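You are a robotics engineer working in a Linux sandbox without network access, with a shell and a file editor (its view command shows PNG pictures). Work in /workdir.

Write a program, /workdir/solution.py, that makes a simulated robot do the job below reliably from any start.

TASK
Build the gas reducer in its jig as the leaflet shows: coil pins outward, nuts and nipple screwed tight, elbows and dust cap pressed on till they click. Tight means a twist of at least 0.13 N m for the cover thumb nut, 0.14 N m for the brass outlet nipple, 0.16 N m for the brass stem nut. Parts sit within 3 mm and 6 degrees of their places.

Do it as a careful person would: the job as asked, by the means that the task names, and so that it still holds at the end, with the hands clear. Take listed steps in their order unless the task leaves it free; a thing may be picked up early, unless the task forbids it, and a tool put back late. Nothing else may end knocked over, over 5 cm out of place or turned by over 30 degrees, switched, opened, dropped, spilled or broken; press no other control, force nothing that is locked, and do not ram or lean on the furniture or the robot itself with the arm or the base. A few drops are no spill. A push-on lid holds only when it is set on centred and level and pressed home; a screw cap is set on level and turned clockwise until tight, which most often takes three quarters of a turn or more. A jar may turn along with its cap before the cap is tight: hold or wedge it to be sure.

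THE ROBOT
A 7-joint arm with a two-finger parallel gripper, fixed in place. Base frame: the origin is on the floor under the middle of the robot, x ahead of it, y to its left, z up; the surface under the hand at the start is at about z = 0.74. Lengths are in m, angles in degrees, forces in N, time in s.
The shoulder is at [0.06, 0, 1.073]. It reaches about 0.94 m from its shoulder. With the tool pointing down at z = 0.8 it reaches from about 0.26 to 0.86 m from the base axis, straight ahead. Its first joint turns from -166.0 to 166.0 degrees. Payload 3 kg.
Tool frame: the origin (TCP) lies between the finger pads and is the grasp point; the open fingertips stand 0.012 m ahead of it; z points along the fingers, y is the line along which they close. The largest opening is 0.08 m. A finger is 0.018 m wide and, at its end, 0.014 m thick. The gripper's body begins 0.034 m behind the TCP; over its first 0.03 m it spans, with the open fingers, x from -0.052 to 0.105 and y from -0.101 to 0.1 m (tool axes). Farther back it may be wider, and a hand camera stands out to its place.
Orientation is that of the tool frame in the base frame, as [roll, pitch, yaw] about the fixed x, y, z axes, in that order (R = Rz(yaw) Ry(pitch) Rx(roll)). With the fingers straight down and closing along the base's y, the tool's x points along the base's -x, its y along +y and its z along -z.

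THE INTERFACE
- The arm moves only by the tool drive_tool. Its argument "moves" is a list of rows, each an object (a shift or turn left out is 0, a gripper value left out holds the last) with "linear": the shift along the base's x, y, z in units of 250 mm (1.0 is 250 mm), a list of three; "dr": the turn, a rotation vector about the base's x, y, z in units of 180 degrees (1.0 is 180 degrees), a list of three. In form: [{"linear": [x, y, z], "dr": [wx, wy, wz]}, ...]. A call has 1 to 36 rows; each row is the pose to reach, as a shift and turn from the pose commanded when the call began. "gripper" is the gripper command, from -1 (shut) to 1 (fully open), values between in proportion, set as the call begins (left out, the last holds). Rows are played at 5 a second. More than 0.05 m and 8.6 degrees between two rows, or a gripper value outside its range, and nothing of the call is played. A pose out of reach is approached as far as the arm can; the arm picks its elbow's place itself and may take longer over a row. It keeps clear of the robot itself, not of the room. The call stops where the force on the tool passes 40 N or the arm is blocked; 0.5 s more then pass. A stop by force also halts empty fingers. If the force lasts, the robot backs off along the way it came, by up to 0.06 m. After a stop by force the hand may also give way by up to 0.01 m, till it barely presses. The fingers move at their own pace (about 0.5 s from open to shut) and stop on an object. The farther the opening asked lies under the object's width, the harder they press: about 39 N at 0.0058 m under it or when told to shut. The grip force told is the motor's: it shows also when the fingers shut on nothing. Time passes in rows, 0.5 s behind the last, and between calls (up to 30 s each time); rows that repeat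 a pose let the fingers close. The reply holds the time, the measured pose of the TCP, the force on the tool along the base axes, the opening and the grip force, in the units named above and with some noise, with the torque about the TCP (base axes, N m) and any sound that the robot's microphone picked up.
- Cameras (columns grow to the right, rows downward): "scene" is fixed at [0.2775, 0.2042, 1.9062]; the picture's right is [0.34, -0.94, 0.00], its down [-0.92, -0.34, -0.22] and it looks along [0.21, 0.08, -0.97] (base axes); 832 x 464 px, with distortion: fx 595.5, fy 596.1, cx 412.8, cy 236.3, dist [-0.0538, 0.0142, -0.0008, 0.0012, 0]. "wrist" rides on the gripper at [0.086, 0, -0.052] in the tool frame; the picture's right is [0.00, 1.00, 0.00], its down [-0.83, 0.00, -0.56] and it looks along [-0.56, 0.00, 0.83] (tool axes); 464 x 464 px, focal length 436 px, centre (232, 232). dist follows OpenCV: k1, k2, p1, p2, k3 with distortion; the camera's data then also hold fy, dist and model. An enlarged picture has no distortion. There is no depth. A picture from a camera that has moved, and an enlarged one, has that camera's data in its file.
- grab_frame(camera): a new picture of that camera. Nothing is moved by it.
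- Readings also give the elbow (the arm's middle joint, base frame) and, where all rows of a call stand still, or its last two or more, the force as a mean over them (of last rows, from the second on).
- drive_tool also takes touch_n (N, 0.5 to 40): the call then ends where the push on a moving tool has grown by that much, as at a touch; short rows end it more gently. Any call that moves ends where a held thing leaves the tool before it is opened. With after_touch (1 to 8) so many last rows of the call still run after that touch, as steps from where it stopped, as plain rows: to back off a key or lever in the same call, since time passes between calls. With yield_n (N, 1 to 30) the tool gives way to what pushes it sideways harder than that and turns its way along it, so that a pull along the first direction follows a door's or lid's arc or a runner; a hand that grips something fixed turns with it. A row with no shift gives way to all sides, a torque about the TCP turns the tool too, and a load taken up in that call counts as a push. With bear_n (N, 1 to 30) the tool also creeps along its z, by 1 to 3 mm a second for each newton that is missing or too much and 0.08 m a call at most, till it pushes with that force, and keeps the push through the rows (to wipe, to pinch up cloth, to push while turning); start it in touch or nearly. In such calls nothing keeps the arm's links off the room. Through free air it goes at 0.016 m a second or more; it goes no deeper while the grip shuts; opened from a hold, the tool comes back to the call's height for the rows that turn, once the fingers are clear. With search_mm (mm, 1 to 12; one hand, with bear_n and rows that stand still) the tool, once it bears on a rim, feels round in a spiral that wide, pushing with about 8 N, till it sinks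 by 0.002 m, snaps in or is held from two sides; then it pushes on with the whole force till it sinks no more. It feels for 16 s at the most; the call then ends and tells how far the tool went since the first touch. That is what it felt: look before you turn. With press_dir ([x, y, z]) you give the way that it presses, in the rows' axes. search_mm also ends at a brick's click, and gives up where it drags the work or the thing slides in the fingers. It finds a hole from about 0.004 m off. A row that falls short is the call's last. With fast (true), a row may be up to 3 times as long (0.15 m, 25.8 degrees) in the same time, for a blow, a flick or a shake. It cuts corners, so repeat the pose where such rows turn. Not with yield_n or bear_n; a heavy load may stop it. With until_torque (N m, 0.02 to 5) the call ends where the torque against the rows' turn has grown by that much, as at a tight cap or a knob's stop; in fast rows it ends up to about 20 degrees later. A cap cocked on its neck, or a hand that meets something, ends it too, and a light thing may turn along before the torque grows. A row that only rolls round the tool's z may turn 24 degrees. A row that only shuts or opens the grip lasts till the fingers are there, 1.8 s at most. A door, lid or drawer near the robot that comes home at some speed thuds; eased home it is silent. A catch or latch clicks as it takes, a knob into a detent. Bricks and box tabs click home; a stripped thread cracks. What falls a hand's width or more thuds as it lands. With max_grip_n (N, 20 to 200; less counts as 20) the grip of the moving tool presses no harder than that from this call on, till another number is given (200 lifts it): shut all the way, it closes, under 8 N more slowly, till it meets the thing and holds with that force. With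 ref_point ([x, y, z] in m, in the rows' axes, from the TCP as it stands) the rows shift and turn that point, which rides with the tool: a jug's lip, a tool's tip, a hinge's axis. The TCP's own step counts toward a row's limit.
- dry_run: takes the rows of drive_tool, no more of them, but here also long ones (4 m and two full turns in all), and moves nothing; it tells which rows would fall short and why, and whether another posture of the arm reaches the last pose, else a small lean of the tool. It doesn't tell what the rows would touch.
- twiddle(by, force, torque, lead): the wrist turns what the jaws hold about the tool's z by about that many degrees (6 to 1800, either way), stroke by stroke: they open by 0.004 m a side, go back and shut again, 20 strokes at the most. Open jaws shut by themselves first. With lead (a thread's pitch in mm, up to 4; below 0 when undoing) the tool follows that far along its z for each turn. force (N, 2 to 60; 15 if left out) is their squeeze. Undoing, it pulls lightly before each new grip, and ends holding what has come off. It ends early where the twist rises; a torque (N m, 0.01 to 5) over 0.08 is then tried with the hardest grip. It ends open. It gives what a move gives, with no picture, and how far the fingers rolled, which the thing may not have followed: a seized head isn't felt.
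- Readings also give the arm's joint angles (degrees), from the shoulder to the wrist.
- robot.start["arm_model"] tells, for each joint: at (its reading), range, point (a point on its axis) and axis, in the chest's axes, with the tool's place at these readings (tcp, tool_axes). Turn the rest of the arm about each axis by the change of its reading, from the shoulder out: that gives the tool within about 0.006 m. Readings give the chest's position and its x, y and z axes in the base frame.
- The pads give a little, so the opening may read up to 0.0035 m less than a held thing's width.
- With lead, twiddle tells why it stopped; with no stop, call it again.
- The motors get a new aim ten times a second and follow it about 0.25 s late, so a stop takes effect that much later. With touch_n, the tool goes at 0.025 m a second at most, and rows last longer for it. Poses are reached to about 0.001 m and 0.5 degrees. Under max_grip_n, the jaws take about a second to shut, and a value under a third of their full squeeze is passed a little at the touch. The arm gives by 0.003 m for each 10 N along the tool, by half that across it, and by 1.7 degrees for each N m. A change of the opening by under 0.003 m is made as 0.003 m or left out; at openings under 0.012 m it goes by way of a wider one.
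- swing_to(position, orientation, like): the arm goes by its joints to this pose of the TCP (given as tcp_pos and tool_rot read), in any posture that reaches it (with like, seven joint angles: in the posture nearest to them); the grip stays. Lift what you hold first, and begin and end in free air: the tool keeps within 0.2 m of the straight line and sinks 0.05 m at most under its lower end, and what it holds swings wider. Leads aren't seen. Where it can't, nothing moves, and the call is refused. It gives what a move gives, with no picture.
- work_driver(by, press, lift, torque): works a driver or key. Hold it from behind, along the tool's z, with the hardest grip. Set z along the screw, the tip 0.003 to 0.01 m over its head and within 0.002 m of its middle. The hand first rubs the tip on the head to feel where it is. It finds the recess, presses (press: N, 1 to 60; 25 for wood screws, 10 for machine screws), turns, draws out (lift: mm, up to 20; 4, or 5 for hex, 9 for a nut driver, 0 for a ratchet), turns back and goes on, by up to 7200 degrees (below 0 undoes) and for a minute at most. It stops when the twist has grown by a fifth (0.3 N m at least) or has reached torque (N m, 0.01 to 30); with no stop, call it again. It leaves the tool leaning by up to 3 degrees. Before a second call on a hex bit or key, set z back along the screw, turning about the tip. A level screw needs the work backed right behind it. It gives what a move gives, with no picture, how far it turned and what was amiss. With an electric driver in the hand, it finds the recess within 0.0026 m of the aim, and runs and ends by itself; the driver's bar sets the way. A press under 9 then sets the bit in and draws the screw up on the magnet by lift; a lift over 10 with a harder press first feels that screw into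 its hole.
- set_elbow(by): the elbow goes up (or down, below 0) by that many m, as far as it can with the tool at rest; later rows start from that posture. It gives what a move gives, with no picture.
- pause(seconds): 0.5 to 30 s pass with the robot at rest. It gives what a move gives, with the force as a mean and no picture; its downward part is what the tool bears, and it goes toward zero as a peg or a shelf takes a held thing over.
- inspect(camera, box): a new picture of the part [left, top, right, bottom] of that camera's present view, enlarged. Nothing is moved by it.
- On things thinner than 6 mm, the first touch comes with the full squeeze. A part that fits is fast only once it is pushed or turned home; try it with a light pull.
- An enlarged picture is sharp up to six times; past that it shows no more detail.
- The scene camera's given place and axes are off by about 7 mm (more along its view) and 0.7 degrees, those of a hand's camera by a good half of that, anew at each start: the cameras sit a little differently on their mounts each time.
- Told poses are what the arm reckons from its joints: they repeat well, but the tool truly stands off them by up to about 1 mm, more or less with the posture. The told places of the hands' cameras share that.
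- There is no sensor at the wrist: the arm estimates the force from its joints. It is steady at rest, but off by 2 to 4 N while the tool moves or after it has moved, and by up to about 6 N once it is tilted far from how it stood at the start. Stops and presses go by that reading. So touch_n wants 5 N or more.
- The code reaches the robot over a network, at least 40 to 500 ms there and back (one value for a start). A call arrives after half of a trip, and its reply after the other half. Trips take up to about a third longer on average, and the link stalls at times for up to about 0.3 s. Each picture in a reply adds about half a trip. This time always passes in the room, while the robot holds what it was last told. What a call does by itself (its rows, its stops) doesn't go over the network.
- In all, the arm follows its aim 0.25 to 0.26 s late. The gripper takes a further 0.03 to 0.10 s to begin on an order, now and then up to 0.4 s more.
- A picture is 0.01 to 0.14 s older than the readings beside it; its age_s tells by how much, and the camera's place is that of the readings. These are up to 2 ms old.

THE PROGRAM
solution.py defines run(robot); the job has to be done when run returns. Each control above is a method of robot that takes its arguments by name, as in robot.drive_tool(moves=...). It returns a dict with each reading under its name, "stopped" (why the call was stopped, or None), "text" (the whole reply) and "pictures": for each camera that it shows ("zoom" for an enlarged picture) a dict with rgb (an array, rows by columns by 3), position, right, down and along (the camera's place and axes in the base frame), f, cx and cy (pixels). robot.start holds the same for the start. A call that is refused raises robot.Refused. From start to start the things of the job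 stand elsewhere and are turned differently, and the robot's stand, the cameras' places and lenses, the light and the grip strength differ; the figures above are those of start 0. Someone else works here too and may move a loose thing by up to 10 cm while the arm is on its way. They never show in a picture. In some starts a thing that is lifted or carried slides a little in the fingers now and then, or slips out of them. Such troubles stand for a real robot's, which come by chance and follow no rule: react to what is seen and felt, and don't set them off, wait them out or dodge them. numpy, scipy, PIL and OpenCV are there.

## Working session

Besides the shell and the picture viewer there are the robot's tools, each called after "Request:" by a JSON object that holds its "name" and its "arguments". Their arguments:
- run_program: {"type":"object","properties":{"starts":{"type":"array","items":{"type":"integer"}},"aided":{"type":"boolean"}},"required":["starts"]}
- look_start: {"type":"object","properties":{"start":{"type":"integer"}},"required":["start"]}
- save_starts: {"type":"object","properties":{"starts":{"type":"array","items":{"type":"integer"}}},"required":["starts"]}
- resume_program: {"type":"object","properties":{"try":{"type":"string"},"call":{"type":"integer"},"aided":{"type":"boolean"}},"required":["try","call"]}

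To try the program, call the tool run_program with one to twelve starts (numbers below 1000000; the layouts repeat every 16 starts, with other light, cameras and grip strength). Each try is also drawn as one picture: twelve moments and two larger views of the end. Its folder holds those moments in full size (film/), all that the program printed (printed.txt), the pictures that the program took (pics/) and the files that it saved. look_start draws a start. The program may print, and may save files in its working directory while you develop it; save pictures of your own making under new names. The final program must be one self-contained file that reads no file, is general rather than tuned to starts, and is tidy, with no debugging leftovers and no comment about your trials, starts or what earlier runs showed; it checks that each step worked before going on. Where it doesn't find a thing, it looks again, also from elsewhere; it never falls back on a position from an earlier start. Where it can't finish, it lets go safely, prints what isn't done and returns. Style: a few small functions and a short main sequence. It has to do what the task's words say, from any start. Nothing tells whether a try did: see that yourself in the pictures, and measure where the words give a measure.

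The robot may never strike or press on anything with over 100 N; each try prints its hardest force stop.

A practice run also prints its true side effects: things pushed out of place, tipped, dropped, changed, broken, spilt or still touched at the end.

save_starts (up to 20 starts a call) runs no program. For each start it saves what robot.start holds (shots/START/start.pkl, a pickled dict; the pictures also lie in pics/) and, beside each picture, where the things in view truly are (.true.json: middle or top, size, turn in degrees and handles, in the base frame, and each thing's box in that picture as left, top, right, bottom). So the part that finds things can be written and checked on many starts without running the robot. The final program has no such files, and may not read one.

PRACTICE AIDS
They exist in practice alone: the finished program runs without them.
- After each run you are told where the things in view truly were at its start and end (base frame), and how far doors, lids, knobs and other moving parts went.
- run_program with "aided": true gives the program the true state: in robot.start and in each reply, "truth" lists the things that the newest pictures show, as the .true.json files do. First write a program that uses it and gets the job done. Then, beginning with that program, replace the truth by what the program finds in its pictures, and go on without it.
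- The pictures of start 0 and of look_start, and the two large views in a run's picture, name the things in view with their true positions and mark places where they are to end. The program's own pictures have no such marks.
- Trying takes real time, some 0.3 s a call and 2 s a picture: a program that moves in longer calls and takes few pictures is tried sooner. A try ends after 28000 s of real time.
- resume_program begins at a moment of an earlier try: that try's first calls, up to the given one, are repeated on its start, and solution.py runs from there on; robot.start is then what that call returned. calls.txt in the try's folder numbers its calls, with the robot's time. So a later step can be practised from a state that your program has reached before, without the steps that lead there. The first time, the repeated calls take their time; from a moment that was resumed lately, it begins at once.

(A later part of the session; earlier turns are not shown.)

```bash
cd /workdir; grep -h "out of reach" runs/01[6-9]*/log.txt | grep -v set_e | cut -c1-250; for a in "4 76" "0 401" "5 471" "8 225" "4 149"; do set -- $a; echo "--- $1"; grep -B5 -A9 "#$2 drive" runs/019_start$1/log.txt | sed -E 's/ j \[[^]]*\]//; s/stopped in row [0-9]+: it sank and bears.*/SANK/' | cut -c1-210; done
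```

```text
    #426 drive {'gripper': 1.0} t 1368.7 [639.6 180.4 830. ] F [1.5, 0.8, 0.0] gap 80.0 0.1 j [  45   50  -23   86  164  -33 -106] out of reach, approached as far as the arm can: row 3 (row 3: joint 5, 6 at its end (1 is at the shoulder); short by 0.
--- 4
   m21 look d [0.2 0.7 0. ] match 0.63
    #70 drive {'touch_n': 8} t 296.6 [687.2 135.3 771.1] F [-1.3, 1.6, 2.5] gap 19.1 0.0 
    #71 drive {'gripper': -1.0} t 298.5 [687.2 135.4 771.3] F [-1.2, 1.6, 2.3] gap 10.9 24.9 
   m22 hand d [ 1.4 -0.8 -1.3] [-0.9 -0.2 -0.1] drift [0.1 0.1 0.1] matches [0.59 0.51 0.54 0.66]
    #75 drive {'touch_n': 8} t 305.7 [598.4 322.7 822.6] F [-0.4, 0.4, 2.2] gap 10.9 25.0 stopped in row 6: TOUCH
    #76 drive {'bear_n': 8, 'search_mm': 3, 'press_dir': [0, 0, -1]} t 322.7 [595.8 323.5 805.6] F [0.8, 1.8, 1.8] gap 10.9 25.0 the tool went since the first touch: [-0.0024, 0.0006, 0.0] | SANK
  lowered True off [-2.5  1.5  0.5] z 35.8
   m23 d [-1.26 -0.3  -0.  ] [ 0.   -0.    0.24] match 0.44
   m24 check d [-0.1 -0.  -0.1] [ 0.2 -0.6 -0. ] drift [ 0.   0.1 -0. ] matches [0.62 0.62 0.64 0.62]
DONE strainer 336.4
== plan copper washer True t 336.4 # 83 at [667. 240. 769.] tilt 0 tool [30. -0. -0.] -> [461. 319. 787.] [30.  0. -0.] w 25 e 2.1 cpu 0.6
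   m25 look d [-0.7  0.9 -0. ] match 0.75
    #87 drive {'touch_n': 8} t 346.1 [666.7 241.1 779.6] F [-0.2, 1.1, 3.5] gap 32.3 0.0 
    #88 drive {'gripper': -1.0} t 347.4 [666.7 241.2 779.7] F [-0.9, 1.3, 3.5] gap 23.0 25.2 
   m26 hand d [-0.3 -1.  -0.4] [ 0.6 -0.1  0. ] drift [-0.1  0.3 -0.2] matches [0.34 0.71 0.72 0.63]
--- 0
   m86 look d [ 0.9  0.2 -0. ] match 0.77
    #395 drive {'touch_n': 8} t 1240.7 [110.4 566.1 753.3] F [0.7, -1.2, -0.7] gap 31.0 0.1 
    #396 drive {'gripper': -1.0} t 1242.0 [110.3 566.  753.3] F [0.8, -1.2, -0.7] gap 23.0 39.1 
   m87 hand d [-0.3  0.7 -0.4] [-0.3  0.  -0. ] drift [ 0.4 -0.1  0.5] matches [0.31 0.78 0.77 0.77]
    #400 drive {'touch_n': 8} t 1250.8 [423.2 496.1 847.6] F [-0.9, -1.8, 0.6] gap 23.0 39.0 stopped in row 5: TOUCH
    #401 drive {'bear_n': 8, 'search_mm': 3, 'press_dir': [0, 0, -1]} t 1256.2 [422.1 495.9 847.3] F [0.8, -2.4, 0.5] gap 23.0 39.2 the tool went since the first touch: [-0.001, 0.0, -0.0001] | SANK
  lowered True off [-1.3  0.2  3.7] z 94.4
    #402 twidd {'by': 1800, 'force': 15, 'torque': 0.24, 'lead': 1.0} t 1317.9 [422.4 495.7 844.2] F [1.2, -0.7, 0.1] gap 37.1 0.0 fingers rolled: 1110.0 | strokes: 7
    #403 twidd {'by': 1800, 'force': 15, 'torque': 0.24, 'lead': 1.0} t 1385.7 [423.1 495.7 842.2] F [0.0, -0.7, -0.4] gap 36.4 0.1 fingers rolled: 815.0 | strokes: 7 | stopped: the twist at the wrist rose to t
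   m88 d [-0.34 -0.06  0.  ] [ 0.  -0.   0.2] match 0.45
   m89 check d [-0.3  0.1 -0.3] [-0.6 -0.2  0. ] drift [-0.5 -0.3 -0.4] matches [0.39 0.65 0.68 0.67]
DONE stem nut 1399.0
END real 3094 cpu 290 robot 1399.0
--- 5
   m75 look d [0.  0.2 0. ] match 0.81
    #464 drive {'touch_n': 8} t 1322.5 [769.3 -39.7 753.7] F [0.4, 1.2, -0.4] gap 31.1 0.2 
    #465 drive {'gripper': -1.0} t 1324.0 [769.3 -39.8 753.9] F [-0.8, 1.7, -1.2] gap 21.6 40.0 
   m76 hand d [-0.5  1.  -0.6] [0.1 0.4 0. ] drift [ 0.5 -0.1  0.7] matches [0.36 0.69 0.75 0.73]
    #470 drive {'touch_n': 8} t 1337.9 [387.2 460.7 847.8] F [-0.1, -0.1, 0.3] gap 21.6 40.0 stopped in row 5: TOUCH
    #471 drive {'bear_n': 8, 'search_mm': 3, 'press_dir': [0, 0, -1]} t 1343.9 [386.3 462.8 848. ] F [-0.8, -0.7, 1.2] gap 21.6 40.1 the tool went since the first touch: [-0.0007, 0.0021, -0.0001] | SANK
  lowered False off [-0.8  2.2  4.2] z 94.9
   m77 hand d [-0.2 -2.2 -0.3] [-0.4 -0.1  0. ] drift [0.6 2.3 1. ] matches [0.38 0.7  0.66 0.64]
    #475 drive {'touch_n': 8} t 1350.0 [386.2 462.7 847.8] F [-0.3, 1.6, 0.4] gap 21.6 40.0 stopped in row 4: TOUCH
    #476 drive {'bear_n': 8, 'search_mm': 3, 'press_dir': [0, 0, -1]} t 1356.5 [387.3 463.  847.9] F [-1.6, 0.9, 0.2] gap 21.6 39.5 the tool went since the first touch: [0.0013, 0.0, 0.0] | SANK
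  lowered False off [1.6 0.7 4.4] z 95.2
   m78 hand d [0.4 0.7 0.6] [ 0.6 -0.  -0. ] drift [0.3 1.5 0.5] matches [0.32 0.65 0.67 0.66]
    #480 drive {'touch_n': 8} t 1362.6 [386.5 461.6 847.9] F [-1.4, -0.2, -0.6] gap 21.6 40.2 stopped in row 4: TOUCH
  lowered True off [-0.  -0.3  3.8] z 94.5
    #481 twidd {'by': 1800, 'force': 15, 'torque': 0.24, 'lead': 1.0} t 1423.2 [385.6 461.3 844.7] F [-1.5, 0.6, -0.8] gap 34.9 0.1 fingers rolled: 1010.0 | strokes: 7
--- 8
   m50 look d [-0.5 -2.5 -0. ] match 0.31
    #219 drive {'touch_n': 8} t 752.3 [787.5 110.8 780.7] F [0.1, 1.1, 0.1] gap 54.0 0.1 
    #220 drive {'gripper': -1.0} t 753.7 [787.4 110.9 780.7] F [0.2, 1.1, 0.1] gap 46.1 40.4 
   m51 hand d [ 0.9 -0.   1.3] [-0.6 -0.2  0.7] drift [-0.4  0.4 -0.5] matches [0.27 0.27 0.34 0.24]
    #224 drive {'touch_n': 8} t 764.8 [419.7 270.7 817.5] F [0.8, -0.4, 0.1] gap 46.1 39.8 stopped in row 5: TOUCH
    #225 drive {'bear_n': 8, 'search_mm': 3, 'press_dir': [0, 0, -1]} t 772.7 [420.6 272.  808.4] F [-0.4, -1.5, 0.9] gap 46.1 40.4 the tool went since the first touch: [0.0012, 0.001, 0.0005] | SANK
  lowered True off [1.7 0.7 0.2] z 34.3
    #226 drive {'bear_n': 25} t 776.0 [420.7 271.5 807. ] F [-6.6, -6.9, 22.9] gap 46.1 39.4 heard: snap
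   m52 d [-0.41  0.5  -0.  ] [ 0.   -0.   -0.35] match 0.37
   m53 check d [0. 0. 0.] [ 0.2 -0.   0. ] drift [-0.5  0.1 -0.3] matches [0.28 0.38 0.38 0.38]
DONE elbow 791.9
   m54 d [-0.33  0.3   0.01] [ 0.   -0.   -0.35] match 0.53
== plan elbow False t 802.5 # 236 at [814. -44. 748.] tilt 90 tool [ 9.  0. -0.] -> [155. 473. 750.] [180.   0.   0.] w 42 e 4.9 cpu 0.9
   m55 look d [-0.2  0.6 -0. ] match 0.39
    #240 drive {'touch_n': 8} t 816.9 [801.5 -45.7 752.7] F [0.1, 1.3, -0.1] gap 49.0 0.1 
--- 4
    #141 drive {'touch_n': 8} t 480.7 [132.6 601.8 767.8] F [-1.0, 0.9, 3.1] gap 21.8 0.0 
    #142 drive {'touch_n': 8} t 482.5 [132.2 601.5 754.9] F [-0.6, -0.2, 3.1] gap 21.8 0.0 
    #143 drive {'gripper': -1.0} t 483.8 [132.7 601.8 754.5] F [-1.0, 0.1, 3.0] gap 15.1 25.1 
   m38 hand d [ 1.3 -0.3  1.7] [0.5 1.3 0.4] drift [-0.1  0.5 -0.1] matches [0.84 0.54 0.39 0.5 ]
    #148 drive {'touch_n': 8} t 497.4 [715.9 264.6 804.3] F [-1.0, 1.5, 3.6] gap 15.1 25.0 stopped in row 4: TOUCH
    #149 drive {'bear_n': 8, 'search_mm': 3, 'press_dir': [0, 0, -1]} t 504.2 [713.7 269.2 792. ] F [-0.4, 0.4, 3.3] gap 15.1 25.1 the tool went since the first touch: [-0.0021, 0.0045, -0.0121] | SANK
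  lowered True off [-1.6  4.6 -0.6] z 7.4
    #152 set_e {'by': 0.2} t 508.6 [713.7 269.5 865.9] F [-1.0, 1.0, 1.3] gap 24.1 0.0 out of reach, approached as far as the arm can: row 1
== plan nipple True t 508.6 # 153 at [714. 273. 778.] tilt 0 tool [45. -0. -0.] -> [461. 319. 778.] [75.  0. -0.] w 15.8 e 0.2 cpu 0.2
   m39 look d [-1.1  1.8  0. ] match 0.49
    #157 drive {'touch_n': 8} t 521.8 [713.  274.5 804.1] F [-1.3, 1.0, 2.8] gap 21.7 0.1 
    #158 drive {'touch_n': 8} t 523.5 [712.8 274.4 791.8] F [-0.7, 2.1, 2.8] gap 21.7 0.1 
    #159 drive {'gripper': -1.0} t 524.8 [712.7 274.4 791.7] F [-0.9, 2.7, 3.1] gap 15.4 24.9 
   m40 hand d [-0.  -0.8 -0.1] [ 0.7  0.3 -0.3] drift [0.1 0.5 0. ] matches [0.47 0.54 0.54 0.53]
    #163 drive {'touch_n': 8} t 534.6 [460.7 319.5 825.9] F [-0.9, 1.5, 3.2] gap 15.4 24.6 stopped in row 6: TOUCH
```

```bash
cd /workdir; grep -h "twidd" runs/019_start*/log.txt | sed -E 's/ j \[[^]]*\]//; s/\{.*lead.: (...)\}/\1/; s/F \[[^]]*\]//' | cut -c1-230 | awk 'NR<=14'; echo; for n in 0 1 2 3 4 5 7 8 9 13 15; do echo $n $(grep -E " check " runs/019_start$n/log.txt | sed -E 's/.*check d (\[[^]]*\]) (\[[^]]*\]).*matches \[[0-9. ]{4} +([0-9.]+) .*/\1\2\3/' | tr -s ' ' | tr '\n' ';'); done
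```

```text
    #195 twidd 1.5 t 648.0 [426.  354.  820.6]  gap 25.6 0.2 fingers rolled: 1190.0 | strokes: 8
    #196 twidd 1.5 t 694.2 [426.4 355.5 819.4]  gap 25.2 0.0 fingers rolled: 391.0 | strokes: 5 | stopped: the twist at the wrist rose to the torque asked for
    #402 twidd 1.0 t 1317.9 [422.4 495.7 844.2]  gap 37.1 0.0 fingers rolled: 1110.0 | strokes: 7
    #403 twidd 1.0 t 1385.7 [423.1 495.7 842.2]  gap 36.4 0.1 fingers rolled: 815.0 | strokes: 7 | stopped: the twist at the wrist rose to the torque asked for
    #215 twidd 1.5 t 659.1 [425.7 212.7 822.3]  gap 25.2 0.1 fingers rolled: 1090.0 | strokes: 7
    #216 twidd 1.5 t 692.4 [425.1 212.3 820.5]  gap 25.2 0.1 fingers rolled: 331.0 | strokes: 4 | stopped: the twist at the wrist rose to the torque asked for
    #422 twidd 1.0 t 1293.5 [423.  353.9 842.3]  gap 34.8 0.1 fingers rolled: 1110.0 | strokes: 7
    #423 twidd 1.0 t 1367.2 [422.8 354.3 839.8]  gap 34.8 0.0 fingers rolled: 778.0 | strokes: 9 | stopped: the twist at the wrist rose to the torque asked for
    #164 twidd 1.5 t 597.8 [425.8 353.8 821.6]  gap 25.3 0.1 fingers rolled: 1190.0 | strokes: 8
    #165 twidd 1.5 t 633.9 [426.2 353.6 821.1]  gap 25.2 0.0 fingers rolled: 321.0 | strokes: 4 | stopped: the twist at the wrist rose to the torque asked for
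    #374 twidd 1.0 t 1239.0 [424.1 496.4 844.9]  gap 35.9 0.1 fingers rolled: 1100.0 | strokes: 7
    #375 twidd 1.0 t 1304.3 [423.8 496.3 842.8]  gap 35.4 0.0 fingers rolled: 840.0 | strokes: 7 | stopped: the twist at the wrist rose to the torque asked for
    #159 twidd 1.5 t 628.7 [319.4 319.6 820.9]  gap 25.4 0.1 fingers rolled: 1210.0 | strokes: 8
    #160 twidd 1.5 t 664.0 [319.7 319.3 820. ]  gap 25.2 0.0 fingers rolled: 321.0 | strokes: 4 | stopped: the twist at the wrist rose to the torque asked for

0 [-0.2 0.4 -0.1][ 0.2 -0.4 0. ]0.63;[0.3 0.5 0.2][-0.2 0.3 -0. ]0.77;[-0.3 -0. -0.2][ 0.1 -0.1 -0. ]0.57;[-0.3 -0. -0.2][-0.1 0.6 5.8]0.46;[0. 0. 0.][ 0.2 0.1 -0.1]0.47;[-0. -0. -0.][ 0.2 -0.1 -0.1]0.52;[-0.2 -0.3 -0.1][-0.1 -0.3 -0. ]0.65;[0.7 0.5 0.6][ 0.1 -0.4 0. ]0.7;[-0.3 0.1 -0.3][-0.6 -0.2 0. ]0.65;
1 [-0.1 0.3 -0.1][ 0.3 -0.6 0. ]0.7;[ 0.2 -0.5 0.2][0.2 0.2 0. ]0.79;[-0.3 0.3 -0.3][-1. -0.1 0. ]0.59;[-0.3 0.1 -0.2][-0.1 0.5 6.1]0.46;[-0. -0. -0.1][-0.2 -0.2 0. ]0.56;[ 0. 0. -0.][ 0. -0.1 -0.4]0.58;[0.1 0. 0.1][ 0.1 -0.3 -0.5]0.7;[-0.2 -0.5 -0.1][ 0. -0.3 0. ]0.71;[-0.3 0.3 -0.2][-0.2 -0.2 -0. ]0.71;
2 [0.1 0. 0.1][ 0.5 0.6 -0. ]0.32;[-0. -0.2 -0. ][-0.1 0.5 0. ]0.76;[-0.2 0.3 -0.1][ 0.5 0.9 -0.8]0.34;[-0.2 -0. -0.1][ 0.2 -0.6 -0. ]0.59;[0.1 0.1 0.1][-0.1 0.4 0. ]0.76;[-0.3 -0.3 -0.3][ 0.9 -0. -0. ]0.41;[ 0.3 -0. -1.1][0. 0.3 9.2]0.26;[ 0. -0. -0.][0.1 0.2 0.1]0.36;[0.1 0. 0.1][-0.1 -0.2 0.2]0.46;[ 0.2 -0.1 0.1][-0.1 -0.2 0.2]0.63;[-0.5 -0.4 -0.4][ 0. 0.1 -0. ]0.64;[-0.3 0.5 -0.2][ 0.7 -0.2 0. ]0.57;
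3 [0. 0.2 0. ][ 0.2 -0.5 -0. ]0.68;[-0.9 0.1 -0.7][-0. -3.4 -0. ]0.8;[-0.3 0.2 -0.2][-1. 0.1 0. ]0.58;[-0.3 -0. -0.2][-0.1 0.6 5.2]0.46;[ 0. 0.1 -0. ][ 0.2 0.1 -0.2]0.53;[0.1 0. 0. ][-0.1 -0.1 -0. ]0.54;[-0.1 -0.4 -0. ][0.4 0.2 0.3]0.68;[-0.3 0.2 -0.3][-0.1 -0.2 -0. ]0.74;[-0.3 0.2 -0.3][-0. -0.6 -0. ]0.72;
4 [-0.1 -0. -0.1][ 0.2 -0.6 -0. ]0.62;[-0.1 -0.2 -0.1][0.1 0. 0. ]0.74;[-0.3 0.3 -0.2][-0.9 0. 0. ]0.57;[-0.3 0. -0.2][-0.1 0.6 6. ]0.45;[-0.1 0. -0.1][ 0.2 -0.1 0.7]0.44;[ 0. -0. -0.][-0.1 -0.2 -0.2]0.49;[-0.1 0. -0.1][-0.3 -0.1 0.1]0.63;[ 0.8 -0.6 0.7][ 0.2 -0.5 -0. ]0.68;[-0.2 0.4 -0.2][ 0.7 -0.4 -0. ]0.65;
5 [-0.2 0.2 -0.1][ 0.3 -0.7 0. ]0.68;[-0. 0.2 -0. ][ 0.1 0.2 -0. ]0.77;[-0.3 -0.2 -0.2][1.1 0. 0. ]0.58;[-0.2 0. -0.2][0.1 0.5 6.2]0.47;[-0.1 -0. -0.1][-0.2 -0.3 -0.1]0.56;[-0.2 -0.3 -0.1][-0.1 -0.3 0. ]0.68;[-0.3 -0.2 -0.3][-0.2 -0.1 -0. ]0.66;[-0.3 -0.1 -0.3][-0.3 -0.5 0. ]0.64;
7 [0.1 0.4 0.1][-0.3 0.6 0.1]0.49;[ 0.1 -0.3 0.1][-0.2 0.6 0. ]0.76;[-0.2 0.8 -0.1][ 0.1 0.6 -0.5]0.44;[-0. 0. -0.][-0.1 -0.5 -0. ]0.62;[-0. -0. 0.][0.1 0.4 0. ]0.81;[-0.3 0.1 -0.2][-0.7 -0.1 0. ]0.61;[-0.2 -0.1 -0.2][0.1 0.5 8.1]0.32;[ 0. -0. 0.1][ 0.1 -0.1 -0.3]0.43;[ 0. -0. 0.][ 0.2 -0.2 -0.4]0.51;[0.1 0.2 0.1][ 0.1 -0.5 -0. ]0.66;[-0.3 0.2 -0.3][ 0.1 -0.2 -0. ]0.7;[-0.3 -0.2 -0.2][ 1.1 -0.3 -0. ]0.66;
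8 [ 0.1 -0. 0.1][ 0. -0.5 0. ]0.58;[-0.1 0.4 -0.1][-0. 0.2 -0. ]0.71;[-0.3 0.1 -0.2][-0.6 0.1 0. ]0.5;[-0.3 -0.1 -0. ][0.1 0.5 9. ]0.29;[0. 0. 0.][ 0.2 -0. 0. ]0.38;[ 0.1 -0.2 0.1][ 0.2 -0.2 -0.5]0.47;[-0.2 -0. -0.1][ 0.2 -0.4 -1. ]0.52;[-0.6 -0.6 -0.4][ 0.1 -0.2 0. ]0.64;[-0.3 0.3 -0.3][ 0.1 -0.4 -0. ]0.63;
9 [-0.3 0.2 -0.2][ 0.2 -0.2 0. ]0.62;[-4.4 -0.1 6.6][-0.1 8.9 -0.1]0.69;[-0.2 0.6 -0.2][-2.4 1.5 -0. ]0.68;[-0.3 0.2 -0.3][-0.8 0.1 0. ]0.51;[ 0.3 -0. -1. ][0. 0.2 7.8]0.36;[-0. -0. -0.][ 0. -0. 0.3]0.4;[ 0. 0. -0.][-0.1 -0.1 -0.1]0.41;[ 0.1 -0. 0.1][ 0.1 -0.3 0.1]0.66;[0.3 0.3 0.3][ 0.2 -0.2 -0. ]0.7;[-0.1 -0.5 -0.1][ 0.7 -0.3 0. ]0.65;
13 [-0.2 0.2 -0.2][ 0.1 -0.5 0. ]0.7;[ 0.7 -0. -0.5][ 0.4 3.8 -0. ]0.68;[-0.3 0.3 -0.3][-1.1 -0. 0. ]0.59;[-0.3 -0. -0.2][-0.1 0.6 6.4]0.48;[-0.1 0. -0.1][ 0.1 -0.1 0. ]0.48;[ 0. -0. -0.][ 0.2 -0. -0.2]0.57;[ 0.1 -0.3 0.1][-0.1 -0.2 -0.2]0.66;[-1.8 0.6 3.7][ 0. -7.5 0. ]0.71;[-0.2 0.2 -0.2][0. 0.1 0. ]0.75;[-0.3 0.6 -0.2][ 0.6 -0.2 -0. ]0.67;
15 [-0.3 0.3 -0.2][ 0.3 -0.4 -0. ]0.54;[-0. -0.1 -0. ][ 0.1 0.4 -0. ]0.79;[-0.3 0.2 -0.2][-1. 0.1 0. ]0.55;[-0.3 0. -0.2][-0. 0.5 6. ]0.42;[ 0.1 -0. 0. ][ 0.3 0.3 -0.2]0.44;
```

```bash
cd /workdir; cat dev/sheet.py; grep -E "lowered|DONE" runs/019_start*/log.txt | grep -B1 "DONE stem" | grep lowered | sed 's/.*lowered//' | tr '\n' ';'; echo; grep -E "lowered|DONE" runs/019_start*/log.txt | grep -B1 "DONE nipple" | grep lowered | sed 's/.*lowered//'| tr '\n' ';'; echo;  grep -E "lowered|DONE" runs/019_start*/log.txt | grep -B1 "DONE elbow" | grep lowered | sed 's/.*lowered//'| tr '\n' ';'; grep -E "check|DONE nip" runs/019_start{2,8}/log.txt | grep -B1 "DONE nip"; python dev/sheet.py /tmp/s.jpg 4 464 runs/019_start8/m0{50,51,53}.jpg runs/019_start13/m0{49,50,52,60,48}.jpg runs/019_start2/m0{57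,59}.jpg runs/019_start8/m0{45,46}.jpg
```

```text
import sys,cv2,numpy as np
def sheet(files,out,cols=4,size=464,flip=False,labels=None):
    ims=[]
    for n,f in enumerate(files):
        im=cv2.imread(f) if isinstance(f,str) else f
        if im is None: im=np.zeros((size,size,3),np.uint8)
        s=size/max(im.shape[:2]); im=cv2.resize(im,None,fx=s,fy=s,interpolation=cv2.INTER_AREA if s<1 else cv2.INTER_CUBIC)
        if flip: im=im[::-1,::-1]
        c=np.zeros((size,size,3),np.uint8); c[:im.shape[0],:im.shape[1]]=im[:size,:size]
        t=labels[n] if labels else (f.split('/')[-1][:-4] if isinstance(f,str) else str(n))
        cv2.putText(c,t,(3,14),0,.5,(0,255,255),1); ims.append(c)
    while len(ims)%cols: ims.append(np.zeros_like(ims[0]))
    cv2.imwrite(out,np.vstack([np.hstack(ims[i:i+cols]) for i in range(0,len(ims),cols)]))
if __name__=='__main__':
    sheet(sys.argv[4:],sys.argv[1],int(sys.argv[2]),int(sys.argv[3]))
 True off [-1.3  0.2  3.7] z 94.4; True off [-0.   0.3  2.7] z 93.6; True off [-0.1  0.4  3. ] z 93.7; True off [0.4 0.1 3.2] z 94.1; True off [0.1 0.4 3.2] z 93.9; True off [ 0.1 -0.2  3.5] z 94.0; True off [-0.  -0.3  3.8] z 94.5; True off [ 0.3 -0.2  3.6] z 94.2; True off [-0.2  0.5  3.6] z 94.2; True off [-0.  -0.4  3.4] z 94.2;
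 True off [-0.1 -0.4  2.6] z 41.8; True off [-0.1 -0.4  2.5] z 41.8; True off [ 0.3 -0.5  2.5] z 41.7; True off [ 0.  -0.3  2.4] z 41.7; True off [-0.1 -0.5  2.6] z 41.8; True off [-0.4 -0.5  3. ] z 42.0; True off [ 0.4 -0.2  2.9] z 42.2; True off [-0.1  0.1  2.4] z 41.6; True off [ 0.1 -0.2  2. ] z 41.2; True off [0.1 0.3 2.4] z 41.8; True off [-0.1  0.3  2.6] z 41.7;
 True off [ 0.3  0.3 -0.5] z 33.5; True off [-0.4 -0.3 -0.4] z 33.6; True off [ 0.4  0.  -0.2] z 33.9; True off [ 0.1  0.  -0.8] z 33.2; True off [ 0.8 -0.6  0.3] z 34.3; True off [ 0.1  0.4 -0.2] z 33.8; True off [ 0.3 -0.2 -0. ] z 34.1; True off [0.9 0.2 1.2] z 35.2; True off [-0.1  0.4 -0.3] z 33.6; True off [ 0.   0.1 -0.3] z 33.5; True off [ 0.4  0.2 -0.2] z 33.7; True off [ 1.3 -0.9  0.6] z 34.6; True off [-0.4  0.2 -0.1] z 34.1; True off [ 0.4  0.3 -0.8] z 33.2; True off [-0.4 -0.4  0. ] z 34.0; True off [ 0.  -0.2 -0.4] z 33.7; True off [1.7 0.7 0.2] z 34.3; True off [-0.1 -0.1 -0.5] z 33.8; True off [ 0.3 -0.4 -0.7] z 33.3; True off [0.2 0.2 0. ] z 34.0;runs/019_start2/log.txt:   m57 check d [ 0.3 -0.  -1.1] [0.  0.3 9.2] drift [ 0.1 -0.3 -0. ] matches [0.38 0.26 0.39 0.38]
runs/019_start2/log.txt:DONE nipple 759.6
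--
runs/019_start8/log.txt:   m43 check d [-0.3 -0.1 -0. ] [0.1 0.5 9. ] drift [-0.2  0.2 -0.2] matches [0.36 0.29 0.4  0.39]
runs/019_start8/log.txt:DONE nipple 652.7
```

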